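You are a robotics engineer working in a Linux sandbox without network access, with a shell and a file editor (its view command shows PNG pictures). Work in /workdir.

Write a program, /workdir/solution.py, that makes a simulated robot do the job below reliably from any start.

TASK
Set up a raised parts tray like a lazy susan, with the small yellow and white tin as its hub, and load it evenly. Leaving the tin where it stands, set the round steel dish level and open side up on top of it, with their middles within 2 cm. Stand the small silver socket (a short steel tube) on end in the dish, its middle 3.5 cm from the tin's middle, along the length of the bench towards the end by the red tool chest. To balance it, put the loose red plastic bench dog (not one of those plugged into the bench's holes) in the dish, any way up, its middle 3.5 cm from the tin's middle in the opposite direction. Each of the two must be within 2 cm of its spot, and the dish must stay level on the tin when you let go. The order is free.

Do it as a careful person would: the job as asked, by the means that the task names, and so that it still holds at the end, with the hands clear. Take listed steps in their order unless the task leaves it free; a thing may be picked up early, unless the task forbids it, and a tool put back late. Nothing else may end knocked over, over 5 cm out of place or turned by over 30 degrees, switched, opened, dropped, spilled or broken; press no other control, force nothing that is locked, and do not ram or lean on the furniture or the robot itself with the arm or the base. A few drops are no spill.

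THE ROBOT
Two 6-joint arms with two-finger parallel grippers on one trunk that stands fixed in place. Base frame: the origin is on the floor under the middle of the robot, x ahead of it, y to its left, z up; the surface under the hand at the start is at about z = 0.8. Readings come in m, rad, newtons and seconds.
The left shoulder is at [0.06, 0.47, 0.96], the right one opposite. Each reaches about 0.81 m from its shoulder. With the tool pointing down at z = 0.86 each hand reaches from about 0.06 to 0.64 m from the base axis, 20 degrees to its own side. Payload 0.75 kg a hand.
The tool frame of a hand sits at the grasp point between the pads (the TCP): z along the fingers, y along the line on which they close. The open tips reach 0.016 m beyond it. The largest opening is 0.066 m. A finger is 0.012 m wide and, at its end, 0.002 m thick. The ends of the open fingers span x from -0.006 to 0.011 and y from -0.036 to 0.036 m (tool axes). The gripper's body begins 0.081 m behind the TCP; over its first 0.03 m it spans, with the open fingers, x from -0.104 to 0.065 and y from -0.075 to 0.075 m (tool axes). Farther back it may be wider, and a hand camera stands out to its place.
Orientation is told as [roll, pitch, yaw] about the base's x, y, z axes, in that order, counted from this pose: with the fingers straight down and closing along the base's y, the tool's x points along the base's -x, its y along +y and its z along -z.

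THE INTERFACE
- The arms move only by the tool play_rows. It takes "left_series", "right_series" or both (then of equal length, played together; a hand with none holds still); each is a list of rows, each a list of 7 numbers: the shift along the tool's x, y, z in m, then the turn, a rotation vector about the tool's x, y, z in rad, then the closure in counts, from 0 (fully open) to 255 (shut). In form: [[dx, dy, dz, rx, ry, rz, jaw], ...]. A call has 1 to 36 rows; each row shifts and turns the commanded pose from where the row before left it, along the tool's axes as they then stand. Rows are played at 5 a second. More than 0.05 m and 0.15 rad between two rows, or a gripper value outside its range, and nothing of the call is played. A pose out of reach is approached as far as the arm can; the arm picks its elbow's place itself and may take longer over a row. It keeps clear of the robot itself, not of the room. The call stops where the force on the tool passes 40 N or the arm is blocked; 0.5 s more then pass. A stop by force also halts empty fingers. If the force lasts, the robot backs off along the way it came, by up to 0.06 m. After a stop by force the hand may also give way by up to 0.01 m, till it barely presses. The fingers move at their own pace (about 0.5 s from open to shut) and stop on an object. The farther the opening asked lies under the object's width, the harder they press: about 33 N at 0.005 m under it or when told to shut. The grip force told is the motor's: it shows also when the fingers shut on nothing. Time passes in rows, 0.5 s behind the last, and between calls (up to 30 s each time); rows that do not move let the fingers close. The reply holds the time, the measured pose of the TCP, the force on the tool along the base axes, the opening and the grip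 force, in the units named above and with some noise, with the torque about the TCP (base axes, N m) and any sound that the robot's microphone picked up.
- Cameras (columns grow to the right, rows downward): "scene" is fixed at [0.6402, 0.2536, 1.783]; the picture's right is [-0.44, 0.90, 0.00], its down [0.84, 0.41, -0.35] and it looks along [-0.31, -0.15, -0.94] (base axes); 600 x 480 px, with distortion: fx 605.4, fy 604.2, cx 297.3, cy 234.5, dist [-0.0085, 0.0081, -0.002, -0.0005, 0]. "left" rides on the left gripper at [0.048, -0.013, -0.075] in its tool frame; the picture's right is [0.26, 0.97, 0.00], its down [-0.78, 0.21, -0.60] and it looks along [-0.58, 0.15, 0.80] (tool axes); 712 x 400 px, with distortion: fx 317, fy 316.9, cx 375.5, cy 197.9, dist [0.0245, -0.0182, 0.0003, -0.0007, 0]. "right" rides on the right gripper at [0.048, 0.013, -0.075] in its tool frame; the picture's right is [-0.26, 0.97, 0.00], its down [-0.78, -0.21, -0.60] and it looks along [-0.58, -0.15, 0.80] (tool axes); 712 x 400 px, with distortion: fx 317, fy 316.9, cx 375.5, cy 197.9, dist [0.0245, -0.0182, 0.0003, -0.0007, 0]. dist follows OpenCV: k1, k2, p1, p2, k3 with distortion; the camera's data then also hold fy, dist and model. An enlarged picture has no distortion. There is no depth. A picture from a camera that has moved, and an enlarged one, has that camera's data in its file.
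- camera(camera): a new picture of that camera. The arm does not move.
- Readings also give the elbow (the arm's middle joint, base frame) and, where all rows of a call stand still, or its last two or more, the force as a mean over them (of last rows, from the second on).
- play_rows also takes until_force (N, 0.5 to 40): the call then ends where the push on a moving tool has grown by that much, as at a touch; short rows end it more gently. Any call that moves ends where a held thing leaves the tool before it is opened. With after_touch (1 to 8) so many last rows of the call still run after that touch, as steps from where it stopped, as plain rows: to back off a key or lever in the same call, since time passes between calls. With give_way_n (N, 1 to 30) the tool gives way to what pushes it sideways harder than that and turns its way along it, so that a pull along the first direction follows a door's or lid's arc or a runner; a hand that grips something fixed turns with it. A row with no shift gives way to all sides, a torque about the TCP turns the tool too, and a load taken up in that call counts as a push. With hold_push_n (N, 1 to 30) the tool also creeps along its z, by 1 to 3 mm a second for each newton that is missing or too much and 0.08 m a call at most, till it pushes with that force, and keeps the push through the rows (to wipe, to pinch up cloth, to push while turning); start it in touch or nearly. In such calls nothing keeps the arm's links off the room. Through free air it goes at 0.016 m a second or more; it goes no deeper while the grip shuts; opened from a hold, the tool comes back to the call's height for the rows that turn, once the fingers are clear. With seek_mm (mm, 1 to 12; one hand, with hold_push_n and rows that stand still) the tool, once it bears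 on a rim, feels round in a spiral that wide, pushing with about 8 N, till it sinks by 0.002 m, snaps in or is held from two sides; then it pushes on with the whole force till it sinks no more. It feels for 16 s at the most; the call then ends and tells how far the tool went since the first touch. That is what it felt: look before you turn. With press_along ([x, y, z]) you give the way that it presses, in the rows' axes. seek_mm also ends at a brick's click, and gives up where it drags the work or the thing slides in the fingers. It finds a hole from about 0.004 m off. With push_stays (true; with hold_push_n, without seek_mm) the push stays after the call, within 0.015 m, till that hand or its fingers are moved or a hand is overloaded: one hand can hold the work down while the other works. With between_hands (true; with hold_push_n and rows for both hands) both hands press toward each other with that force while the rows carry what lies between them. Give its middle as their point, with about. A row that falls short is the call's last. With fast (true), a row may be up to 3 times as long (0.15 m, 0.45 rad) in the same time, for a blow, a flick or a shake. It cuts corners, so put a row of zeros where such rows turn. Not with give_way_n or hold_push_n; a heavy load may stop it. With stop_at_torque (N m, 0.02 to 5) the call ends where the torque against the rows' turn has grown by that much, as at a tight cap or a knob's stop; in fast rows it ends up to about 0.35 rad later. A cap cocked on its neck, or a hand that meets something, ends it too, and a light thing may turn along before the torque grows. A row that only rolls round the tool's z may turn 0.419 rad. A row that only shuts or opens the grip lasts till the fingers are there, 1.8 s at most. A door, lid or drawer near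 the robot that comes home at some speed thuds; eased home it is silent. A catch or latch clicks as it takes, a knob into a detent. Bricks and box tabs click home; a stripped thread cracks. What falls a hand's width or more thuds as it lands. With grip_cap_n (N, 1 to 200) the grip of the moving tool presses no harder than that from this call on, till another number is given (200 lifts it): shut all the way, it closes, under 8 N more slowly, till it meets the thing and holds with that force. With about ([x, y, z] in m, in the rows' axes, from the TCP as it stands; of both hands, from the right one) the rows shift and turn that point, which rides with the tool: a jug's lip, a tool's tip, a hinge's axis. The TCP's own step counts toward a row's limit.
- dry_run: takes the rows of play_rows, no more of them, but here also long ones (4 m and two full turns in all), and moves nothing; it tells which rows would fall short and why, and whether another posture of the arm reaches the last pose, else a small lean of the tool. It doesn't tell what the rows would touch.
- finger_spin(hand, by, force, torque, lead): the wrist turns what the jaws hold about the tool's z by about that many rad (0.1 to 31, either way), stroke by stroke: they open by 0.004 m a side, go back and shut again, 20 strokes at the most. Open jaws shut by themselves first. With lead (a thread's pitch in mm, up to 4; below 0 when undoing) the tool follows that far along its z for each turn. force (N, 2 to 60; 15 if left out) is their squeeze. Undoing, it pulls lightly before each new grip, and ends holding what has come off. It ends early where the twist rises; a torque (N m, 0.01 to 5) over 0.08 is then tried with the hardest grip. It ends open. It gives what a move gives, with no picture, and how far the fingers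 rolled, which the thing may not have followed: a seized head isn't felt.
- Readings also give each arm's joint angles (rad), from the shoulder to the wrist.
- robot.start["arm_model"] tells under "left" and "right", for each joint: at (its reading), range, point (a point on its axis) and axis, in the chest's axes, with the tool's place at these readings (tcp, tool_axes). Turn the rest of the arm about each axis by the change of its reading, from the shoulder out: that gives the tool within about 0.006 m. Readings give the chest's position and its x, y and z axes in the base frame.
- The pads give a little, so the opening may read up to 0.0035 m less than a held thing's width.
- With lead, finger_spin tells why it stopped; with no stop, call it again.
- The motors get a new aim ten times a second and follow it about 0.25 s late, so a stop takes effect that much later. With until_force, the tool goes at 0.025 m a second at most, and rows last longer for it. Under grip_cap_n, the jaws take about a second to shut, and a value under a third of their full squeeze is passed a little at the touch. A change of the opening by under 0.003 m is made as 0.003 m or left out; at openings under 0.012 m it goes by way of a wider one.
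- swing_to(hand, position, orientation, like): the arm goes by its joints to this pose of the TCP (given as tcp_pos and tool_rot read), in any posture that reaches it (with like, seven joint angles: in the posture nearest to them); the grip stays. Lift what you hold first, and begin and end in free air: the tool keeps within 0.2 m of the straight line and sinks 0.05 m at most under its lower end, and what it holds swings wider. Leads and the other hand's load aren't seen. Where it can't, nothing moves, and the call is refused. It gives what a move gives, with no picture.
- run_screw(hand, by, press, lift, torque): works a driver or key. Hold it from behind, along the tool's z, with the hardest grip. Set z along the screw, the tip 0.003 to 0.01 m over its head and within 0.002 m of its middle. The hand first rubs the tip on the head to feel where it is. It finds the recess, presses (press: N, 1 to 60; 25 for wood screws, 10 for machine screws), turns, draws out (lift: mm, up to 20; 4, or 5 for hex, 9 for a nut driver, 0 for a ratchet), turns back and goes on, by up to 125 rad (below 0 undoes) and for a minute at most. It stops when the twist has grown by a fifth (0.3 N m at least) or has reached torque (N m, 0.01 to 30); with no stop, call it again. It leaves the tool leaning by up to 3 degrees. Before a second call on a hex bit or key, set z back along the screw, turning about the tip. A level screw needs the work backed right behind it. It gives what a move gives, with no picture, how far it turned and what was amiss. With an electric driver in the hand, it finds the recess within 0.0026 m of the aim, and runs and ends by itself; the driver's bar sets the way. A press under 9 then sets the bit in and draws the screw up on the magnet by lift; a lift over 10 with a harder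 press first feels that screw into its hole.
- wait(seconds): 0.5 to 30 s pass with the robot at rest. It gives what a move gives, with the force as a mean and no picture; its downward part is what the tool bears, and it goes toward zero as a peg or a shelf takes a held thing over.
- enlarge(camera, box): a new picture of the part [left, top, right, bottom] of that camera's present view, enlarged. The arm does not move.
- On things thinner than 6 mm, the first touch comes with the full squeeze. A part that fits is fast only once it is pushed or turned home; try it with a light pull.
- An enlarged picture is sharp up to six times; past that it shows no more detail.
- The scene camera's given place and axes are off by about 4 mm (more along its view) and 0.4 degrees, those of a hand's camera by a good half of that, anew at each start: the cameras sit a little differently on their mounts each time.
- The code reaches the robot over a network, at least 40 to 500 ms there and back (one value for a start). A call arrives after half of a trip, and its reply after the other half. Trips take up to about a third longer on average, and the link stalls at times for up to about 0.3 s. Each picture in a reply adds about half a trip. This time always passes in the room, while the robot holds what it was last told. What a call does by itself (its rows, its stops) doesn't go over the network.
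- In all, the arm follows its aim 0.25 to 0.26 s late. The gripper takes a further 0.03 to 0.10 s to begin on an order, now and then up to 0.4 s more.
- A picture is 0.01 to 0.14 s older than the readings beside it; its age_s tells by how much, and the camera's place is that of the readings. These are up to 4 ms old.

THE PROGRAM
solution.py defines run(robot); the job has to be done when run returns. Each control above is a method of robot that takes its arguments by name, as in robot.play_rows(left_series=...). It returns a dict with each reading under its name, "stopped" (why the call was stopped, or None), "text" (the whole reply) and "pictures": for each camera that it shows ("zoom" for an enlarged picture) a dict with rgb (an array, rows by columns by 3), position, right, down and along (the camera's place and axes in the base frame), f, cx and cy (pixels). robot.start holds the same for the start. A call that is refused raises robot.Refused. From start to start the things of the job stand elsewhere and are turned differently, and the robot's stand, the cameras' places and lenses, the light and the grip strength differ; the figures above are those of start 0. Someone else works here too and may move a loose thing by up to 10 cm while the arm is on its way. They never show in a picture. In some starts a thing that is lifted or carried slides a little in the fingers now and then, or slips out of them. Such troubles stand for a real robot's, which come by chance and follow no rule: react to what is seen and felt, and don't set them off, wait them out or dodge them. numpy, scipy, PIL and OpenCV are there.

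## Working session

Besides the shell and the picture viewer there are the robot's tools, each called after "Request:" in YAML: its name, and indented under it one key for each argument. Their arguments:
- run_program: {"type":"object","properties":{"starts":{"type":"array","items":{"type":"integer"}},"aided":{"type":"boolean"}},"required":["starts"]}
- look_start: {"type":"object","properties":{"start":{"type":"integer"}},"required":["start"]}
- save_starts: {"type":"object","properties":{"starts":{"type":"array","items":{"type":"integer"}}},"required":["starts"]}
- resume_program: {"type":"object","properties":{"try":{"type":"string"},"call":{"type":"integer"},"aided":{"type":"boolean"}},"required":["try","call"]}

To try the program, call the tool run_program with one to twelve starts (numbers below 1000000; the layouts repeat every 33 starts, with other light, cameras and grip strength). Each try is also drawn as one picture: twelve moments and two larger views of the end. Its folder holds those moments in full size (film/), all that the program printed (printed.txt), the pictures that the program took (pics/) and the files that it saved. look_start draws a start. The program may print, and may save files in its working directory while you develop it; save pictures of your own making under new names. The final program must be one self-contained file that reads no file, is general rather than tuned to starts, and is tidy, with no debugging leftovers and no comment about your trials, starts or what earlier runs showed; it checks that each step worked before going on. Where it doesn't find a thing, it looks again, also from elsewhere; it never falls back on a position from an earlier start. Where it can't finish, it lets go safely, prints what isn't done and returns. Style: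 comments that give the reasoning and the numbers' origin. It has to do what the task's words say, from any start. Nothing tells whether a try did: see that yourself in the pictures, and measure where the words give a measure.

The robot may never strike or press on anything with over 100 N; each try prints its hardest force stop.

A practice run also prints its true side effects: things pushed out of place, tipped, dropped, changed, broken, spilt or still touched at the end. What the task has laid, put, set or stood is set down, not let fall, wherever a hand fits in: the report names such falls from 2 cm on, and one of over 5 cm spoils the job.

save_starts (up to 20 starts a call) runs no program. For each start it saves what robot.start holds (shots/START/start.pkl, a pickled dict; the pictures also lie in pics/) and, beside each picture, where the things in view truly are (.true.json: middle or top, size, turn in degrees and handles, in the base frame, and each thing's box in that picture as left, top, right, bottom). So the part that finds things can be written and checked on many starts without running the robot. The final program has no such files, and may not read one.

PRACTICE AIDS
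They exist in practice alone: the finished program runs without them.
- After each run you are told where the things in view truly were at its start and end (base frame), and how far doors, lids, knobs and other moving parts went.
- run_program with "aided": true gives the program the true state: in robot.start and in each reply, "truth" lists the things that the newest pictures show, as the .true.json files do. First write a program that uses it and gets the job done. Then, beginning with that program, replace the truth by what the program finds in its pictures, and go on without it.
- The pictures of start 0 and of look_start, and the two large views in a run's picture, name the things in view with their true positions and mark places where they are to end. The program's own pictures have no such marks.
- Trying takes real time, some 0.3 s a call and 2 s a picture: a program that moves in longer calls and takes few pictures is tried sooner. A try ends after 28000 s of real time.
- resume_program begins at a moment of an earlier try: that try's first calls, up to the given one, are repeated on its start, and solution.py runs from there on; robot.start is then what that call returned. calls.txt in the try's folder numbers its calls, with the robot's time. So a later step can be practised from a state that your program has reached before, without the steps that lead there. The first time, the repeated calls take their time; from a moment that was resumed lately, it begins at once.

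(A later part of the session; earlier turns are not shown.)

```bash
cd /workdir && ls -la . src dev runs && wc -l src/*.py && cat src/1_geometry.py
```

```text
.:
total 40
drwxr-xr-x  9 agent agent 4096 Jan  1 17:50 .
drwxr-xr-x 22 root  root  4096 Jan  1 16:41 ..
drwxr-xr-x  3 agent agent 4096 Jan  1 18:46 dev
drwxr-xr-x  2 agent agent 4096 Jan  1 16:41 pics
drwxr-xr-x 15 agent agent 4096 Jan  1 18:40 runs
drwxr-xr-x 22 agent agent 4096 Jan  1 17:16 shots
-rw-r--r--  1 agent agent   70 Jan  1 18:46 solution.py
drwxr-xr-x  2 agent agent 4096 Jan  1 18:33 src
drwxr-xr-x  3 agent agent 4096 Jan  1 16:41 start0
drwxr-xr-x  2 agent agent 4096 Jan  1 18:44 view

dev:
total 148
drwxr-xr-x 3 agent agent  4096 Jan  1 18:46 .
drwxr-xr-x 9 agent agent  4096 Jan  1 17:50 ..
drwxr-xr-x 2 agent agent  4096 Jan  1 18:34 __pycache__
-rw-r--r-- 1 agent agent  3988 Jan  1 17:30 base.py
-rw-r--r-- 1 agent agent   335 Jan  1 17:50 build.py
-rw-r--r-- 1 agent agent  1306 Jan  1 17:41 fric.py
-rw-r--r-- 1 agent agent  4992 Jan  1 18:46 harness.py
-rw-r--r-- 1 agent agent   617 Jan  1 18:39 idn.py
-rw-r--r-- 1 agent agent   512 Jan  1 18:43 idn2.py
-rw-r--r-- 1 agent agent   931 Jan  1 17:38 kin.py
-rw-r--r-- 1 agent agent  1527 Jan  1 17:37 reg0.py
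-rw-r--r-- 1 agent agent  3916 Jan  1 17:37 reg1.py
-rw-r--r-- 1 agent agent   990 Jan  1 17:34 sheet.py
-rw-r--r-- 1 agent agent  2116 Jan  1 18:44 show.py
-rw-r--r-- 1 agent agent 59601 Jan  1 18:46 sol.py
-rw-r--r-- 1 agent agent   763 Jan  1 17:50 t_coarse.py
-rw-r--r-- 1 agent agent  1407 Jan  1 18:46 t_hold.py
-rw-r--r-- 1 agent agent   564 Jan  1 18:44 t_mask.py
-rw-r--r-- 1 agent agent  1523 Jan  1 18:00 t_plan.py
-rw-r--r-- 1 agent agent  1302 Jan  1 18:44 t_prof.py
-rw-r--r-- 1 agent agent  1115 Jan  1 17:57 t_reg.py
-rw-r--r-- 1 agent agent  2123 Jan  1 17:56 tips.py

runs:
total 60
drwxr-xr-x 15 agent agent 4096 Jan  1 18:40 .
drwxr-xr-x  9 agent agent 4096 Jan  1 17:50 ..
drwxr-xr-x  4 agent agent 4096 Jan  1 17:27 002_start0
drwxr-xr-x  4 agent agent 4096 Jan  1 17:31 003_start0
drwxr-xr-x  4 agent agent 4096 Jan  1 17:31 003_start13
drwxr-xr-x  4 agent agent 4096 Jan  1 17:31 003_start17
drwxr-xr-x  4 agent agent 4096 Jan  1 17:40 004_start1
drwxr-xr-x  4 agent agent 4096 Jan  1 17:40 004_start2
drwxr-xr-x  4 agent agent 4096 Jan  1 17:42 005_start2
drwxr-xr-x  4 agent agent 4096 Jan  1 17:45 006_start17
drwxr-xr-x  4 agent agent 4096 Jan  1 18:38 007_start2
drwxr-xr-x  4 agent agent 4096 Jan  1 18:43 008_start11
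drwxr-xr-x  4 agent agent 4096 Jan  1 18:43 008_start2
drwxr-xr-x  4 agent agent 4096 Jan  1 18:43 008_start5
drwxr-xr-x  4 agent agent 4096 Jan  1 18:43 008_start8

src:
total 76
drwxr-xr-x 2 agent agent  4096 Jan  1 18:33 .
drwxr-xr-x 9 agent agent  4096 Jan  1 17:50 ..
-rw-r--r-- 1 agent agent 10806 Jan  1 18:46 1_geometry.py
-rw-r--r-- 1 agent agent 20064 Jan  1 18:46 2_vision.py
-rw-r--r-- 1 agent agent  9753 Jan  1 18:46 3_arm.py
-rw-r--r-- 1 agent agent  8681 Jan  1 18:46 4_plan.py
-rw-r--r-- 1 agent agent 10289 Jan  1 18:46 5_job.py
  257 src/1_geometry.py
  363 src/2_vision.py
  173 src/3_arm.py
  174 src/4_plan.py
  218 src/5_job.py
 1185 total
"""Set the steel dish on the tin, then load it with the bench dog and the socket.

The program works in rounds: survey the bench, pick the next thing that is not
at its spot, plan a grasp and a set-down that are in reach and clear of
everything else, and carry them out. Every round begins with a new survey, so a
thing that was moved, has slipped or stands badly is simply dealt with again.

The arms' readings are off by several degrees and millimetres. The wood of the
bench top corrects them: the scene camera maps its grain, and each picture of a
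hand camera is matched to that map. All places below are in the map's frame,
which is the base frame as the scene camera gives it. Units are m and rad.
"""
import copy
from dataclasses import dataclass, field, replace

import cv2
import numpy as np
from scipy.optimize import approx_fprime, least_squares
from scipy.spatial.transform import Rotation

BENCH = 0.80                         # height of the bench top
UP = np.array([0.0, 0.0, 1.0])
FINGERS_DOWN = np.diag([-1.0, 1.0, -1.0])    # the tool's axes at roll = pitch = yaw = 0

# The task's measures.
SPOT_RADIUS = 0.035
TOLERANCE = 0.02

# Sizes of the things, measured in close-up pictures.
TIN_RADIUS, TIN_HEIGHT = 0.037, 0.072
STICKER_RADIUS, STICKER_HEIGHT = 0.011, 0.069     # the yellow dot on the tin's lid
DISH_RADIUS, DISH_HEIGHT = 0.075, 0.042
FLOOR_RADIUS, FLOOR_HEIGHT = 0.063, 0.014         # the dish's floor lies on a thick foot
BEAD, SHEET = 0.0018, 0.002                       # the radius of its rolled rim; its wall's thickness
WALL_SLOPE = np.arctan2(DISH_RADIUS - BEAD - FLOOR_RADIUS, DISH_HEIGHT - FLOOR_HEIGHT)
SOCKET_RADIUS, SOCKET_HEIGHT, BORE_RADIUS = 0.009, 0.028, 0.0069
HEAD = np.array([0.044, 0.027, 0.016])            # the dog is this block on a round peg
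PEG_RADIUS, DOG_HEIGHT = 0.0095, 0.041
HEAD_MIDDLE = UP * (DOG_HEIGHT - HEAD[2]) / 2

# The gripper, from the robot's description.
WIDEST = 0.066
PINCH = np.array([0.003, 0, 0.011])  # the fingers toe in, so they hold here, 5 mm behind their tips
WRIST = 0.2                          # from the wrist's middle to the TCP (arm model)


class Setback(Exception):
    """A step did not work out; the next round starts again from a survey."""


def turn(vector):
    """Rotation matrices of rotation vectors."""
    return Rotation.from_rotvec(vector).as_matrix()


def turn_vector(matrix):
    return Rotation.from_matrix(matrix).as_rotvec()


def unit(vector):
    return vector / (np.linalg.norm(vector, axis=-1, keepdims=True) + 1e-12)


def apart(a, b):
    """Horizontal distance."""
    return np.linalg.norm((np.asarray(a) - b)[..., :2], axis=-1)


def ramp(value, low, high):
    return np.clip((value - low) / (high - low), 0, 1)


def blur(image, sigma):
    return cv2.GaussianBlur(image, (0, 0), sigma)


def attitude(yaw, tilt=0.0, roll=0.0):
    """Tool axes: fingers down, tilted forward about the closing line, rolled sideways, yawed."""
    return turn(yaw * UP) @ turn([roll, 0, 0]) @ turn([0, -tilt, 0]) @ FINGERS_DOWN


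@dataclass
class Pose:
    """A place, and three axes as the columns of a matrix."""
    place: np.ndarray
    axes: np.ndarray = field(default_factory=lambda: np.eye(3))

    def to_world(self, points):
        return self.place + np.asarray(points) @ self.axes.T

    def to_local(self, points):
        return (np.asarray(points) - self.place) @ self.axes

    def carry(self, local):
        """Where a pose given in this frame lies in the world."""
        return replace(local, place=self.to_world(local.place), axes=self.axes @ local.axes)

    def relative(self, pose):
        """A world pose as seen from this frame."""
        return replace(pose, place=self.to_local(pose.place), axes=self.axes.T @ pose.axes)

    def inverse(self):
        return Pose(-self.place @ self.axes, self.axes.T)

    def shifted(self, shift):
        return replace(self, place=self.place + shift)

    def backed(self, distance):
        return self.shifted(-distance * self.axes[:, 2])

    def angle_to(self, other):
        return np.linalg.norm(turn_vector(self.axes.T @ other.axes))


def stacked(poses):
    return np.array([pose.place for pose in poses]), np.array([pose.axes for pose in poses])


def placed(points, places, axes):
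    """Local points at each of many poses."""
    return places[:, None] + points @ axes.transpose(0, 2, 1)


def ring(radius, height, count=24):
    """A closed circle about the z axis, anticlockwise from above."""
    angle = np.linspace(0, 2 * np.pi, count + 1)
    return np.stack([radius * np.cos(angle), radius * np.sin(angle), np.full(count + 1, height)], -1)


def block(half_x, half_y, low, high):
    return np.array([[x, y, z] for x in (-half_x, half_x) for y in (-half_y, half_y) for z in (low, high)])


def rod(radius, low, high, count=12):
    return np.vstack([ring(radius, low, count), ring(radius, high, count)])


# Each thing as convex parts about its middle, with its own z along its axis.
# The dog's head has rounded corners, hence two blocks that each fall short by 2 mm.
PARTS = {
    "tin": [rod(TIN_RADIUS, -TIN_HEIGHT / 2, TIN_HEIGHT / 2)],
    "dish": [np.vstack([ring(DISH_RADIUS, DISH_HEIGHT / 2), ring(FLOOR_RADIUS, -DISH_HEIGHT / 2)])],
    "socket": [rod(SOCKET_RADIUS, -SOCKET_HEIGHT / 2, SOCKET_HEIGHT / 2)],
    "dog": [np.vstack([block(HEAD[0] / 2 - x, HEAD[1] / 2 - y, DOG_HEIGHT / 2 - HEAD[2], DOG_HEIGHT / 2)
                       for x, y in ((0, 0.002), (0.002, 0))]),
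            rod(PEG_RADIUS, -DOG_HEIGHT / 2, DOG_HEIGHT / 2 - HEAD[2])],
}

# How each thing can rest, as a turn from upright. The dog: on its peg, on its head, on a
# long side, on a short side, or leaning on a short side's edge and the peg's end.
RESTS = {
    "tin": [[0, 0, 0]],
    "dish": [[0, 0, 0]],
    "socket": [[0, 0, 0], [np.pi / 2, 0, 0]],
    "dog": [[0, 0, 0], [np.pi, 0, 0], [np.pi / 2, 0, 0], [0, np.pi / 2, 0],
            [0, np.pi / 2 - np.arctan2(HEAD[0] / 2 - PEG_RADIUS, DOG_HEIGHT - HEAD[2]), 0]],
}


def rod_distance(points, radius, low, high):
    radial = np.hypot(points[..., 0], points[..., 1]) - radius
    axial = np.abs(points[..., 2] - (low + high) / 2) - (high - low) / 2
    return np.hypot(np.maximum(radial, 0), np.maximum(axial, 0)) + np.minimum(np.maximum(radial, axial), 0)


@dataclass
class Thing(Pose):
    """One of the four things at a pose (of its middle), and how well a picture bore that out."""
    name: str = ""
    fit: float = 0.0

    @classmethod
    def resting(cls, name, where, support, rest=(0, 0, 0), yaw=0.0):
        return cls(np.array([where[0], where[1], 0.0]), turn(yaw * UP) @ turn(rest), name).set_on(support)

    def set_on(self, support):
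        return self.shifted(UP * (support - self.foot))

    @property
    def points(self):
        return self.to_world(np.vstack(PARTS[self.name]))

    @property
    def foot(self):
        return self.points[:, 2].min()

    @property
    def top(self):
        return self.points[:, 2].max()

    @property
    def lean(self):
        """Angle between the thing's axis and the vertical, either way up."""
        return np.arccos(min(1.0, abs(self.axes[2, 2])))

    def distance(self, points):
        """From the thing's surface to each point; below zero inside."""
        local = self.to_local(points)
        if self.name == "tin":
            return rod_distance(local, TIN_RADIUS, -TIN_HEIGHT / 2, TIN_HEIGHT / 2)
        if self.name == "socket":
            return rod_distance(local, SOCKET_RADIUS, -SOCKET_HEIGHT / 2, SOCKET_HEIGHT / 2)
        if self.name == "dog":
            over = np.abs(local - HEAD_MIDDLE) - HEAD / 2
            head = np.linalg.norm(np.maximum(over, 0), axis=-1) + np.minimum(over.max(-1), 0)
            return np.minimum(head, rod_distance(local, PEG_RADIUS, -DOG_HEIGHT / 2, HEAD_MIDDLE[2]))
        # The dish: its foot, and its wall as a thin cone from the floor's edge to the rim.
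        floor = FLOOR_HEIGHT - DISH_HEIGHT / 2
        wall = np.array([DISH_RADIUS - BEAD - FLOOR_RADIUS, DISH_HEIGHT - FLOOR_HEIGHT])
        section = np.stack([np.hypot(local[..., 0], local[..., 1]) - FLOOR_RADIUS, local[..., 2] - floor], -1)
        nearest = np.clip(section @ wall / (wall @ wall), 0, 1)[..., None] * wall
        return np.minimum(np.linalg.norm(section - nearest, axis=-1) - 0.001,
                          rod_distance(local, FLOOR_RADIUS, -DISH_HEIGHT / 2, floor))


# A finger's sections, measured in side views: place along the tool's z, half width,
# and how far its inner and outer faces lie beyond half the opening.
FINGER = np.array([[0.016, 0.005, 0.000, 0.002], [0.008, 0.008, 0.000, 0.005], [0.000, 0.010, 0.001, 0.009],
                   [-0.010, 0.013, 0.002, 0.013], [-0.020, 0.016, 0.002, 0.017], [-0.030, 0.019, 0.003, 0.022],
                   [-0.042, 0.026, 0.004, 0.025], [-0.055, 0.029, 0.005, 0.025]])


def finger_points(opening, side):
    return np.array([[PINCH[0] + x * half, side * (opening / 2 + face), z] for z, half, inner, outer in FINGER
                     for x in (-1, 0, 1) for face in (inner, outer)])


def fingertip_outline(opening, side):
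    """A fingertip's silhouette as its own hand's camera sees it (fitted to that camera's pictures)."""
    corners = np.array([[12.2, 15.1, -8.4], [8.2, 0.4, 16.0], [-1.9, 0.3, 16.0], [-10.9, 2.9, -8.4]]) / 1000
    line = np.vstack([np.linspace(a, b, 16, endpoint=False) for a, b in zip(corners, corners[1:])])
    return (line + [0, opening / 2, 0]) * [1, side, 1]


def sheet_points(xs, ys, z):
    return np.array([[x, y, z] for x in xs for y in ys])


# The faces of the hand's body that look towards the fingertips, from the same side views.
BODY = np.vstack([
    sheet_points((-0.02, 0, 0.02), np.linspace(-0.078, 0.078, 11), -0.067),       # finger rail
    sheet_points((-0.038, 0.032), np.linspace(-0.078, 0.078, 7), -0.088),         # its back plate
    sheet_points((0.04, 0.054, 0.065), (-0.024, -0.008, 0.008, 0.024), -0.072),   # camera
    sheet_points((-0.117, -0.1), (-0.027, 0, 0.027), -0.097),                     # bracket opposite it
    sheet_points((-0.08, -0.06), (-0.027, 0, 0.027), -0.108),
    ring(0.04, -0.14, 8), ring(0.045, -WRIST, 8)])                                # wrist


def hand_points(opening):
    return np.vstack([finger_points(opening, 1), finger_points(opening, -1), BODY])


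def finger_hulls(opening, side):
    """Two convex bodies that cover a finger in its own hand's pictures: its blade and its holder."""
    blade = [[PINCH[0] + x * half, inner, z] for z, half, inner, _ in FINGER for x in (-1, 1)] + [[0.0165, 0.031, -0.035]]
    holder = [[x, y, z] for x in (-0.03, 0.022) for y in (0.008, 0.036) for z in (-0.04, -0.06)]
    return [(np.array(part) + [0, opening / 2, 0]) * [1, side, 1] for part in (blade, holder)]
```

```bash
cd /workdir && cat src/2_vision.py
```

```text
class View:
    """A picture, the pose of its camera (right, down, along), and maps made from it."""

    def __init__(self, picture):
        self.rgb = np.asarray(picture["rgb"], np.float32)
        self.height, self.width = self.rgb.shape[:2]
        u, _, vt = np.linalg.svd(np.array([picture[k] for k in ("right", "down", "along")], float).T)
        self.pose = Pose(np.array(picture["position"], float), u @ vt)
        self.focal = np.array([picture["f"], picture.get("fy", picture["f"])], float)
        self.centre = np.array([picture["cx"], picture["cy"]], float)
        self.dist = np.array(picture.get("dist", np.zeros(5)), float)
        self.clear = np.ones((self.height, self.width), np.float32)     # 0 where a finger is in the way
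        self._edges = {}

        # Colour ratios hold in sun and shade alike. Warmth is 0.5 to 0.8 for wood, the dog
        # and the sticker, and near 0 for steel. Hue is under 0.25 for the dog's red,
        # 0.45 to 0.7 for wood and about 0.8 for the sticker's yellow.
        r, g, b = cv2.split(blur(self.rgb, 1.0))
        warmth = (r - b) / (r + 6)
        hue = (g - b) / (np.maximum(r - b, 0) + 3)
        self.grey = ramp(warmth, 0.42, 0.2)
        self.red = ramp(warmth, 0.25, 0.4) * ramp(hue, 0.38, 0.24)
        self.redness = (r - g) / (r + g + 12)
        self.yellow = ramp(warmth, 0.15, 0.3) * ramp(hue, 0.5, 0.65)
        self.wood = (1 - self.grey) * (1 - self.red)

    def seen_from(self, pose):
        other = copy.copy(self)
        other.pose = pose
        return other

    def project(self, points):
        local = self.pose.to_local(points)
        depth = np.maximum(local[..., 2], 1e-3)
        x, y = local[..., 0] / depth, local[..., 1] / depth
        if self.dist.any():
            k1, k2, p1, p2, k3 = self.dist
            r2 = np.minimum(x * x + y * y, 2.5)      # the lens model only holds inside the picture
            gain = 1 + r2 * (k1 + r2 * (k2 + r2 * k3))
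            x, y = (x * gain + 2 * p1 * x * y + p2 * (r2 + 2 * x * x),
                    y * gain + p1 * (r2 + 2 * y * y) + 2 * p2 * x * y)
        return np.stack([x, y], -1) * self.focal + self.centre

    def on_level(self, pixels, height):
        """Where the rays through these pixels meet a level plane."""
        pixels = np.asarray(pixels, float)
        flat = cv2.undistortPoints(((pixels - self.centre) / self.focal).reshape(-1, 1, 2), np.eye(3), self.dist)
        rays = np.concatenate([flat.reshape(pixels.shape), np.ones(pixels.shape[:-1] + (1,))], -1) @ self.pose.axes.T
        return self.pose.place + rays * (height - self.pose.place[2]) / np.minimum(rays[..., 2:], -1e-3)

    def pixels_per_metre(self, place):
        return self.focal[0] / max(self.pose.to_local(place)[2], 0.03)

    def sample(self, image, points):
        """The image's values at a 2-D array of world points; 0 outside the picture."""
        pixels = np.clip(self.project(points), -9, 9999).astype(np.float32)
        return cv2.remap(image, pixels[..., 0], pixels[..., 1], cv2.INTER_LINEAR)

    def shows(self, points):
        """The share of these points that are in the picture and not behind a finger."""
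        return float(self.sample(self.clear, np.reshape(points, (1, -1, 3))).mean())

    def hide(self, points):
        """Mark a convex body that stands in front of everything else."""
        hull = cv2.convexHull(np.clip(self.project(points), -5000, 5000).astype(np.int32))
        cv2.fillConvexPoly(self.clear, hull, 0)
        cv2.polylines(self.clear, [hull], True, 0, 5)

    def edges(self, sigma):
        """Per pixel: the colour gradient's strength and direction, and the gradient of greyness."""
        sigma = float(2 ** (np.round(2 * np.log2(np.clip(sigma, 1, 8))) / 2))
        if sigma not in self._edges:
            def slopes(image):
                return [cv2.Sobel(image, cv2.CV_32F, *d, scale=sigma / 8) for d in ((1, 0), (0, 1))]
            gx, gy = slopes(blur(np.log(blur(self.rgb, 0.7) + 10), sigma))
            xx, xy, yy = (gx * gx).mean(2), (gx * gy).mean(2), (gy * gy).mean(2)
            # A step of 12 % in brightness has a slope of 0.05 and counts half: wood grain and
            # noise stay below that, and no single glint outweighs the rest of an outline.
            strength = np.sqrt(xx + yy) + 1e-6
            weight = 1 / (strength * (strength + 0.05))
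            maps = [(xx - yy) * weight, 2 * xy * weight, *slopes(blur(self.grey, sigma))]
            self._edges[sigma] = np.dstack(maps).reshape(-1, 4)
        return self._edges[sigma]

    def support(self, lines, sigma):
        """How well the picture bears out polylines (trials x points x 3), each from about 0 to 1.

        Returns the match with edges of any kind, and that with a step from steel on the
        line's left to wood on its right. Hidden parts count neither for nor against.
        """
        pixels = self.project(lines)
        along = unit(np.diff(pixels, axis=-2))
        x, y = np.moveaxis(np.rint((pixels[:, 1:] + pixels[:, :-1]) / 2), -1, 0)
        inside = (x >= 0) & (x < self.width) & (y >= 0) & (y < self.height)
        index = np.where(inside, y * self.width + x, 0).astype(np.intp)
        seen = self.clear.ravel()[index] * inside
        maps = self.edges(sigma)[index]
        nx, ny = along[..., 1], -along[..., 0]
        edge = maps[..., 0] * (nx * nx - ny * ny) + maps[..., 1] * 2 * nx * ny
        step = (maps[..., 2] * nx + maps[..., 3] * ny) / 0.35       # slope of a full, slightly soft step
        count = 0.85 * seen.sum(-1) + 0.15 * seen.shape[-1]
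        return (edge * seen).sum(-1) / count, (step * seen).sum(-1) / count


def rate_dish(view, places, axes, sigma):
    """Three rings: both edges of the rolled rim, and the wall's lower edge, seen from inside or outside."""
    spokes = ring(1, 0, 90)
    eye = np.einsum("nij,ni->nj", axes, view.pose.place - places)
    # All in the dish's section, as (radius, height over its middle).
    bead = np.array([DISH_RADIUS - BEAD, DISH_HEIGHT / 2 - BEAD])
    sight = unit(np.stack(np.broadcast_arrays(eye @ spokes.T, eye[:, 2:]), -1) - bead)
    outside = (sight @ [np.cos(WALL_SLOPE), -np.sin(WALL_SLOPE)] > 0)[..., None]
    across = BEAD * sight[..., ::-1] * [1, -1]
    corner = np.array([FLOOR_RADIUS, FLOOR_HEIGHT - DISH_HEIGHT / 2])
    (outline, step), (inner, _), (middle, _) = (
        view.support(placed(section[..., :1] * spokes + section[..., 1:] * UP, places, axes), sigma)
        for section in (np.where(outside, corner + [SHEET, -SHEET], bead + across), bead - across,
                        np.where(outside, bead + across, corner)))
    return 0.3 * outline + 0.3 * step + 0.15 * inner + 0.25 * middle


def rate_tin(view, places, axes, sigma):
    rim, step = view.support(placed(ring(TIN_RADIUS - 0.0003, TIN_HEIGHT / 2 - 0.001, 60), places, axes), sigma)
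    dot, hole = view.support(placed(ring(STICKER_RADIUS, STICKER_HEIGHT - TIN_HEIGHT / 2), places, axes), sigma)
    return 0.3 * rim + 0.25 * step + 0.2 * dot - 0.25 * hole


def rate_socket(view, places, axes, sigma):
    """The outline of a tube: both rings of the end that faces the camera, two sides, the far end's arc."""
    eye = view.pose.place - places
    facing = np.sum(unit(eye) * axes[:, :, 2], -1)
    axis = axes[:, :, 2] * np.where(facing < 0, -1, 1)[:, None]
    side = unit(np.cross(axis, eye))
    frame = np.stack([np.cross(side, axis), side, axis], -1)
    near, far = ring(SOCKET_RADIUS, SOCKET_HEIGHT / 2), ring(SOCKET_RADIUS, -SOCKET_HEIGHT / 2)
    outline = np.vstack([near[6:18], np.linspace(near[18], far[18], 8, endpoint=False), far[18:24], far[:6],
                         np.linspace(far[6], near[6], 9)])
    edge, step = view.support(placed(outline, places, frame), sigma)
    end, _ = view.support(placed(near, places, frame), sigma)
    bore, _ = view.support(placed(ring(BORE_RADIUS, SOCKET_HEIGHT / 2), places, frame), sigma)
    share = 0.5 * ramp(np.abs(facing), 0.1, 0.5)        # seen from the side, the end shows no rings
    return (1 - share) * edge + share * (end + bore) / 2 + 0.3 * step


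def rate_dog(view, places, axes, sigma):
    """The silhouette's overlap with red (intersection over union), and the drop in redness along its edge.

    The edge tells the dog from its own mirror image in the dish, which is red too, but blurred.
    """
    scale = min(1.0, 2.0 / sigma)
    size = int(view.pixels_per_metre(places[0]) * 0.09 * scale) + 1
    corner = view.project(places[0]) - size / 2 / scale
    window = np.array([[scale, 0, -corner[0] * scale], [0, scale, -corner[1] * scale]])
    clear, red, redness = (cv2.warpAffine(image, window, (size, size)) for image in (view.clear, view.red, view.redness))
    # Summed over an area, a field's divergence is its flow through that area's edge.
    slope = np.array(np.gradient(blur(redness, 1.2)))
    flow = -slope * clear / (np.hypot(*slope) + 0.02)
    maps = cv2.merge([red * clear, clear, np.gradient(flow[0], axis=0) + np.gradient(flow[1], axis=1)])
    parts = [((view.project(placed(part, places, axes)) - corner) * scale * 16).astype(np.int32)
             for part in PARTS["dog"]]
    rates, red_area = [], maps[..., 0].sum()
    for outlines in zip(*parts):
        mask = np.zeros((size, size), np.uint8)
        for outline in outlines:
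            cv2.fillConvexPoly(mask, cv2.convexHull(outline), 1, shift=4)
        common, area, edge = np.array(cv2.mean(maps, mask)[:3]) * cv2.countNonZero(mask)
        rates.append(0.6 * common / (area + red_area - common + 1) + 0.6 * edge / (4 * np.sqrt(area + 1)))
    return np.array(rates)


RATE = {"dish": rate_dish, "tin": rate_tin, "socket": rate_socket, "dog": rate_dog}
# Least rating at which a thing counts as seen: between those of true and of false finds.
SEEN = {"dish": 0.25, "tin": 0.3, "socket": 0.3, "dog": 0.6}
SURE = {"dish": 0.45, "tin": 0.45, "socket": 0.7, "dog": 0.85}


def search(rate, spread, rounds, count):
    """Maximise rate(trials, fineness) around zero by the cross-entropy method.

    The fineness runs from 0 to 1 over the rounds, so that a coarse look leads into a sharp one.
    """
    random = np.random.default_rng(0)
    free = np.flatnonzero(spread)
    best, shape = np.zeros(len(spread)), np.eye(len(free))
    for fineness in np.minimum(1, np.linspace(0, 1.4, rounds)):
        steps = random.multivariate_normal(np.zeros(len(free)), shape, count)
        steps[0] = 0
        trials = np.tile(best, (count, 1))
        trials[:, free] += steps * spread[free]
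        rates = rate(trials, fineness)
        order = np.argsort(-rates)
        best = trials[order[0]]
        elite = steps[order[:count // 8]] - steps[order[0]]
        shape = 0.8 * elite.T @ elite / len(elite) + 0.08 * shape
    return best, float(rates[order[0]])


def refine(thing, views, shift, twist=(0, 0, 0), pivot=None, rounds=9):
    """Fit a thing to pictures. shift and twist: how far it may be off along and about the pivot's axes."""
    pivot = pivot or Pose(thing.place)

    def poses(trials):
        turns = turn(trials[:, 3:] @ pivot.axes.T)
        return pivot.to_world(trials[:, :3]) + turns @ (thing.place - pivot.place), turns @ thing.axes

    def rate(trials, fineness):
        coarse = np.clip(max(shift) / 3, 0.0008, 0.003 if thing.name != "socket" else 0.0012)
        detail = coarse ** (1 - fineness) * 0.0004 ** fineness
        return np.mean([RATE[thing.name](view, *poses(trials), detail * view.pixels_per_metre(thing.place))
                        for view in views], 0)

    best, fit = search(rate, np.array([*shift, *twist], float), rounds, 100 if thing.name == "dog" else 400)
    places, axes = poses(best[None])
    return replace(thing, place=places[0], axes=axes[0], fit=fit)


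def fit_resting(name, views, near, support, doubt):
    """The best of a thing's ways to rest on a level support, within about doubt of the sight line to near."""
    pixel = views[0].project(near)
    tries = []
    for rest in RESTS[name]:
        round_about_vertical = name != "dog" and not any(rest)
        yaws = [0.0] if round_about_vertical else np.arange(12) * np.pi / 6
        guesses = [Thing.resting(name, near, support, rest, yaw) for yaw in yaws]
        place = views[0].on_level(pixel, guesses[0].place[2])
        twist = (0, 0, 0 if round_about_vertical else 0.25)
        if len(guesses) > 1:
            rates = RATE[name](views[0], np.tile(place, (len(yaws), 1)), np.array([g.axes for g in guesses]),
                               0.0012 * views[0].pixels_per_metre(place))
            guesses = [guesses[i] for i in np.argsort(-rates)[:2]] if name == "dog" else guesses[:6]
        tries += [refine(replace(guess, place=place), views, (doubt, doubt, 0), twist) for guess in guesses]
    return max(tries, key=lambda thing: thing.fit)


# Where things are looked for: the part of the bench that an arm can reach, in 2 mm cells.
CELL = 0.002
SEARCH_X, SEARCH_Y = np.arange(0.2, 0.76, CELL), np.arange(-0.76, 0.76, CELL)


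def level_grid(xs, ys, height):
    return np.dstack([*np.meshgrid(xs, ys, indexing="ij"), np.full((len(xs), len(ys)), height)])


def ring_mean(image, inner, outer):
    """The mean over a ring about each cell."""
    offsets = np.arange(-int(outer / CELL), int(outer / CELL) + 1) * CELL
    radius = np.hypot(*np.meshgrid(offsets, offsets))
    kernel = ((radius >= inner) & (radius <= outer)).astype(np.float32)
    return cv2.filter2D(image, -1, kernel / kernel.sum(), borderType=cv2.BORDER_CONSTANT)


def sightings(name, views, support, count):
    """The likeliest places of a thing in wide views, by its colour and size, best first."""
    height = support + {"dish": DISH_HEIGHT, "tin": STICKER_HEIGHT, "socket": 0.018, "dog": 0.025}[name]
    grid = level_grid(SEARCH_X, SEARCH_Y, height)
    maps = sum(view.sample(cv2.merge([view.grey, view.red, view.yellow, np.ones_like(view.clear)]) * view.clear[..., None], grid)
               for view in views)
    grey, red, yellow, shown = cv2.split(maps / np.maximum(maps[..., 3:], 0.5))
    wood = (shown - grey) * (1 - red)
    if name == "dish":
        likely = ring_mean(grey, 0, 0.07) * ring_mean(grey, 0.062, 0.072) * ring_mean(wood, 0.078, 0.088)
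    elif name == "tin":
        likely = ring_mean(1 - grey, 0, 0.008) * ring_mean(grey, 0.015, 0.034) ** 2 * (ring_mean(yellow, 0, 0.008) + 0.2)
    elif name == "socket":
        likely = ring_mean(grey, 0, 0.008) * ring_mean(wood, 0.014, 0.022) ** 2
    else:
        likely = ring_mean(red, 0, 0.022) * (0.3 + ring_mean(1 - red, 0.035, 0.045)) * (0.5 + ring_mean(wood, 0.03, 0.05))
    found = []
    while len(found) < count and likely.max() > 0.03:
        found.append(grid[np.unravel_index(likely.argmax(), likely.shape)])
        likely[apart(grid, found[-1]) < (0.025 if name == "socket" else 0.045)] = 0
    return found


class GrainMap:
    """The bench top's grain and scratches as seen from straight above."""

    STEP = 0.0005                    # about one pixel of a hand camera over the bench
    CORNER = np.array([0.15, -0.9])
    SHAPE = (1600, 3600)
    PATCH = 24                       # half the side of a matched patch, in cells

    def __init__(self):
        self.grain = np.zeros(self.SHAPE, np.float32)
        self.known = np.zeros(self.SHAPE, bool)

    def flatten(self, view, low, high):
        """A view's grain between two corner cells, freed of the light; and where it is wood."""
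        grid = level_grid(*(self.CORNER[k] + self.STEP * np.arange(low[k], high[k]) for k in (0, 1)), BENCH)
        wood = view.sample(view.wood * view.clear * (view.rgb[..., 0] > 14), grid)
        wood = cv2.erode((blur(wood, 1.5) > 0.5).astype(np.float32), np.ones((7, 7), np.uint8))
        light = np.log(view.sample(view.rgb, grid) @ np.float32([0.3, 0.6, 0.1]) + 4)
        grain = (blur(light, 1) - blur(light * wood, 3) / (blur(wood, 3) + 1e-4)) * wood
        # Long streaks would match anywhere along the bench, so most of them is taken out.
        grain = (grain - 0.7 * cv2.GaussianBlur(grain, (0, 0), sigmaX=10, sigmaY=0.01)) * wood
        return grain / np.sqrt(blur(grain * grain, 5) / (blur(wood, 5) + 1e-3) + 1e-5), wood > 0, grid

    def cell(self, place):
        return np.clip(((np.asarray(place)[..., :2] - self.CORNER) / self.STEP).astype(int), 0, self.SHAPE)

    def add(self, view):
        cells = self.cell(view.on_level([[x, y] for x in (0, view.width) for y in (0, view.height)], BENCH))
        low, high = cells.min(0), cells.max(0)
        if (high - low).min() > 20:
            grain, wood, _ = self.flatten(view, low, high)
            window = np.s_[low[0]:high[0], low[1]:high[1]]
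            np.copyto(self.grain[window], grain, where=wood & ~self.known[window])
            self.known[window] |= wood

    def matches(self, view, reach):
        """Pairs of places: where the view puts a patch of wood, and where the map has it."""
        ahead = view.pose.place + 0.12 * unit(view.pose.axes[:, 2] * [1, 1, 0])
        low = np.clip(self.cell(ahead) - 400, 0, np.array(self.SHAPE) - 800)
        grain, wood, grid = self.flatten(view, low, low + 800)
        half, wide = self.PATCH, self.PATCH + reach
        seen, mapped = [], []
        for i in range(half, 800 - half, half):
            for j in range(half, 800 - half, half):
                a, b = low + (i, j)
                patch = np.s_[i - half:i + half, j - half:j + half]
                if (wood[patch].mean() < 0.7 or not (wide <= a <= self.SHAPE[0] - wide and wide <= b <= self.SHAPE[1] - wide)
                        or self.known[a - half:a + half, b - half:b + half].mean() < 0.3):
                    continue
                match = cv2.matchTemplate(self.grain[a - wide:a + wide, b - wide:b + wide], grain[patch], cv2.TM_CCORR)
                _, peak, _, (x, y) = cv2.minMaxLoc(match)
                if 0 < x < 2 * reach and 0 < y < 2 * reach and peak > 0.2 * np.sum(grain[patch] ** 2):
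                    # A parabola through the peak and its neighbours gives the fraction of a cell.
                    before, after = match[[y - 1, y], [x, x - 1]], match[[y + 1, y], [x, x + 1]]
                    offset = np.array([y, x]) - reach + 0.5 * (before - after) / (before + after - 2 * peak - 1e-6)
                    seen.append(grid[i, j])
                    mapped.append(grid[i, j, :2] + offset * self.STEP)
        return np.reshape(seen, (-1, 3)), np.reshape(mapped, (-1, 2))

    def locate(self, view, trust):
        """The pose of a hand's camera that lines its picture up with the map, or None.

        trust: how far the view's own pose may be off (rad, m). It settles what a small patch of wood leaves open.
        """
        def pose_at(x):
            return Pose(view.pose.place + x[3:], turn(x[:3]) @ view.pose.axes)

        def misses(x, rays, mapped):
            pose = pose_at(x)
            rays = rays @ pose.axes.T
            return (pose.place + rays * (BENCH - pose.place[2]) / rays[:, 2:])[:, :2] - mapped

        def cost(x, rays, mapped):
            return np.r_[misses(x, rays, mapped).ravel() / self.STEP, x / np.repeat(trust, 3)]

        x = np.zeros(6)
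        for reach in (int(2 * (trust[1] + 0.15 * trust[0]) / self.STEP) + 10, 12, 5):
            seen, mapped = self.matches(view.seen_from(pose_at(x)), reach)
            if len(seen) >= 12 and reach > 12:
                _, agree = cv2.estimateAffine2D(np.float32(seen[:, :2]), np.float32(mapped),
                                                ransacReprojThreshold=0.002, maxIters=5000)
                seen, mapped = seen[agree.ravel() > 0], mapped[agree.ravel() > 0]
            if len(seen) < 8:
                return None
            rays = pose_at(x).to_local(seen)
            x = least_squares(cost, x, args=(rays, mapped), loss="cauchy").x
        # By chance about one patch in ten would land this near; a true match has nearly all of them.
        good = np.linalg.norm(misses(x, rays, mapped), axis=1) < 0.0006
        return pose_at(x) if good.sum() >= 20 and good.mean() > 0.6 else None
```

```bash
cd /workdir && cat src/3_arm.py
```

```text
class Hand:
    """One arm: its geometry, its moves, and its camera.

    Its six angles are the azimuth, the upper arm's lean from the vertical, the elbow's bend,
    the forearm's roll, the wrist's pitch and the tool's spin. Angles are those that the
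    motors read; poses are true ones, in the map's frame.
    """

    # The arm's errors are an offset of each joint and a shift of the map against the base.
    # How large they may be at first, and how much they may change from look to look:
    FIRST_DOUBT = np.array([20, 15, 15, 50, 30, 50, 10, 10, 4]) / 1000
    DRIFT = np.array([2, 2, 2, 5, 5, 5, 0.5, 0.5, 0.5]) / 1000

    def __init__(self, robot, side, grain):
        self.robot, self.side, self.grain = robot, side, grain
        points = np.array(robot.start["arm_model"][side]["point"]) + robot.start["chest position"]
        self.shoulder = points[1]
        self.upper, self.fore = np.linalg.norm(points[[3, 5]] - points[[1, 3]], axis=1)
        self.errors, self.doubt = np.zeros(9), np.diag(self.FIRST_DOUBT ** 2)
        self.located = False             # whether the last look was matched to the map
        self.sag = np.zeros(6)           # what the joints trail beyond the usual, as under a load
        self.jaw = 0
        self.held = None                 # the thing in the fingers, in the tool's frame
        self.take(robot.start)
        self.aim = self.forward(self.joints)         # the commanded pose

        # The camera sits some 2 mm off its given place; the fingertips in its picture tell how.
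        view = View(robot.start["pictures"][side])
        view.pose = self.forward(self.joints).relative(view.pose)
        tips = [fingertip_outline(self.opening, finger) for finger in (1, -1)]
        shift, fit = search(lambda shifts, fineness: np.mean(
            [view.support(tip + shifts[:, None], 4 ** (1 - fineness))[0] for tip in tips], 0), np.full(3, 0.003), 12, 600)
        self.mount = view.pose.shifted(-shift * (fit > 0.45))

    def take(self, reply):
        axes = Rotation.from_euler("xyz", reply[self.side + "_tool_rot"]).as_matrix() @ FINGERS_DOWN
        self.joints = self.inverse([Pose(np.array(reply[self.side + "_tcp_pos"], float), axes)])[0]
        self.motors = reply[self.side + "_joint angles"]
        self.opening = reply[self.side + "_width"]
        self.squeeze = reply[self.side + "_finger_force"]

    def forward(self, angles):
        """The tool's pose for a flawless arm."""
        upper, fore = Rotation.from_euler("ZY", [angles[:2], [angles[0], angles[1] + angles[2]]]).as_matrix()
        axes = fore @ Rotation.from_euler("ZYZ", angles[3:]).as_matrix()
        return Pose(self.shoulder + self.upper * upper[:, 2] + self.fore * fore[:, 2] + WRIST * axes[:, 2], axes)

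    def inverse(self, poses, shift=0):
        """A flawless arm's angles for each pose; its elbow is straight for those out of reach."""
        places, axes = stacked(poses)
        wrist = places - shift - WRIST * axes[:, :, 2] - self.shoulder
        azimuth = np.arctan2(wrist[:, 1], wrist[:, 0])
        bend = np.arccos(np.clip((np.sum(wrist ** 2, 1) - self.upper ** 2 - self.fore ** 2)
                                 / (2 * self.upper * self.fore), -1, 1))
        lean = (np.arctan2(apart(wrist, 0), wrist[:, 2])
                - np.arctan2(self.fore * np.sin(bend), self.upper + self.fore * np.cos(bend)))
        forearm = Rotation.from_euler("ZY", np.stack([azimuth, lean + bend], -1))
        return np.column_stack([azimuth, lean, bend, (forearm.inv() * Rotation.from_matrix(axes)).as_euler("ZYZ")])

    def pose_with(self, errors):
        return self.forward(self.joints + errors[:6]).shifted(errors[6:])

    @property
    def pose(self):
        return self.pose_with(self.errors)

    def angles(self, poses):
        return self.inverse(poses, self.errors[6:]) - self.errors[:6]

    def strain(self, poses):
        """For each pose: 0 in an easy posture, rising to 1 at the edge of what the arm can do.

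        The edges are the joints' ranges; a straight wrist, near which the arm sticks; and an elbow
        bent by under 0.45 rad, where its friction alone reads as the 40 N that stop a move.
        """
        _, lean, bend, roll, pitch, spin = self.angles(poses).T
        return np.max([0 * lean, (lean - 1.2) / 0.2, (0.9 - bend) / 0.45, (bend - 2.5) / 0.3, (np.abs(roll) - 0.9) / 0.8,
                       (0.6 - pitch) / 0.35, (pitch - 1.9) / 0.25, (np.abs(spin) - 2.2) / 0.7], 0)

    def play(self, rows):
        """Play rows; a stop by force, a blocked arm or a lost load ends the step."""
        for first in range(0, len(rows), 36):
            reply = self.robot.play_rows(**{self.side + "_series": rows[first:first + 36]})
            self.take(reply)
            if reply["stopped"]:
                self.aim = self.forward(self.joints)
                raise Setback(f"the {self.side} arm was stopped: {reply['stopped']}")

    def swing(self, goal):
        """Go to a pose in free air. Unlike rows, this sets the commanded pose outright."""
        self.aim, self.sag = self.forward(self.angles([goal])[0]), np.zeros(6)
        self.take(self.robot.swing_to(
            hand=self.side, position=self.aim.place.tolist(), like=list(self.motors),
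            orientation=Rotation.from_matrix(self.aim.axes @ FINGERS_DOWN).as_euler("xyz").tolist()))

    def dead_band(self, angles):
        """The middle and half width of the range of command minus reading in which each joint stays put.

        Measured by moving each joint to and fro; the shoulder's weight and friction grow with the reach.
        """
        reach = self.upper * np.sin(angles[1]) + self.fore * np.sin(angles[1] + angles[2])
        return (np.array([0, 6 - 65 * reach, -8, 0, 0, 0]) / 1000 + self.sag,
                np.array([2.5, 4 + 37 * reach, 10, 4, 6, 3]) / 1000)

    def rows_to(self, angles, seconds=0.0):
        """Rows that take the command to these angles, each within the limits of 0.05 m and 0.15 rad."""
        goal = self.forward(angles)
        shift, twist = self.aim.to_local(goal.place), turn_vector(self.aim.axes.T @ goal.axes)
        count = int(max(5 * seconds, np.linalg.norm(shift) / 0.048, np.linalg.norm(twist) / 0.145)) + 1
        self.aim = goal
        return [[*(shift @ turn(twist * k / count) / count).tolist(), *(twist / count).tolist(), self.jaw]
                for k in range(count)]

    def follow(self, poses, speed, learn=0.6):
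        """Go through poses at about this speed, with each joint's command ahead by its dead band."""
        now, rows = self.joints, []
        lead = self.inverse([self.aim])[0] - now
        for angles in self.angles(poses):
            middle, half = self.dead_band(angles)
            way = np.sign(angles - now) * (np.abs(angles - now) > 0.002)      # the encoders' step is 1.5 mrad
            lead = np.where(way, middle + way * half, np.clip(lead, middle - half, middle + half))
            rows = rows or self.rows_to(now + lead)          # take up the slack first, so that all joints start together
            before, now = now, np.where(way, angles, now)
            rows += self.rows_to(now + lead, np.linalg.norm(self.forward(now).place - self.forward(before).place) / speed)
        self.play(rows)
        self.sag = np.clip(self.sag + learn * np.abs(way) * (now - self.joints), -0.03, 0.03)

    def move(self, goal, speed):
        """A short straight move, made good until it is within 2 mm; each move scatters by about 1 mm."""
        for _ in range(3):
            self.follow([goal], speed)
            if np.linalg.norm(self.pose.place - goal.place) < 0.002:
                return

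    def set_opening(self, opening, step=WIDEST):
        """Open or close the fingers by no more than step a row; the opening is linear in the counts."""
        count = int(abs(opening - self.opening) / step) + 1
        jaws = np.rint(255 * (1 - np.linspace(self.opening, opening, count + 1)[1:] / WIDEST)).clip(0, 255)
        self.jaw = int(jaws[-1])
        self.play([[0, 0, 0, 0, 0, 0, int(jaw)] for jaw in jaws])

    def look(self):
        """A picture; where its wood matches the map, it also corrects the arm's pose."""
        view = View(self.robot.camera(camera=self.side)["pictures"][self.side])
        view.pose = self.mount
        for finger in (1, -1):
            for hull in finger_hulls(self.opening, finger):
                view.hide(hull)
        view.pose = self.pose.carry(self.mount)
        # The pose is known to a degree or so once the arm was located, and to 6 degrees before.
        camera = self.grain.locate(view, (0.02, 0.004)) if self.located else None
        for spin in (0, -0.06, 0.06, -0.12, 0.12):
            if camera is None:
                guess = self.pose.carry(Pose(np.zeros(3), turn(spin * UP))).carry(self.mount)
                camera = self.grain.locate(view.seen_from(guess), (0.06, 0.02))
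        self.located = camera is not None
        if self.located:
            view.pose = camera
            self.correct(camera.carry(self.mount.inverse()))
        return view

    def correct(self, true):
        """Share a measured pose out among the arm's errors (a step of a Kalman filter)."""
        def misses(errors):
            pose = self.pose_with(errors)
            return np.r_[pose.place - true.place, WRIST * turn_vector(pose.axes @ true.axes.T)]

        self.doubt = self.doubt + np.diag(self.DRIFT ** 2)
        for _ in range(3):
            slopes = approx_fprime(self.errors, misses, 1e-6)
            gain = self.doubt @ slopes.T @ np.linalg.inv(slopes @ self.doubt @ slopes.T + 1e-8 * np.eye(6))
            self.errors = self.errors - gain @ misses(self.errors)
        self.doubt -= gain @ slopes @ self.doubt
```

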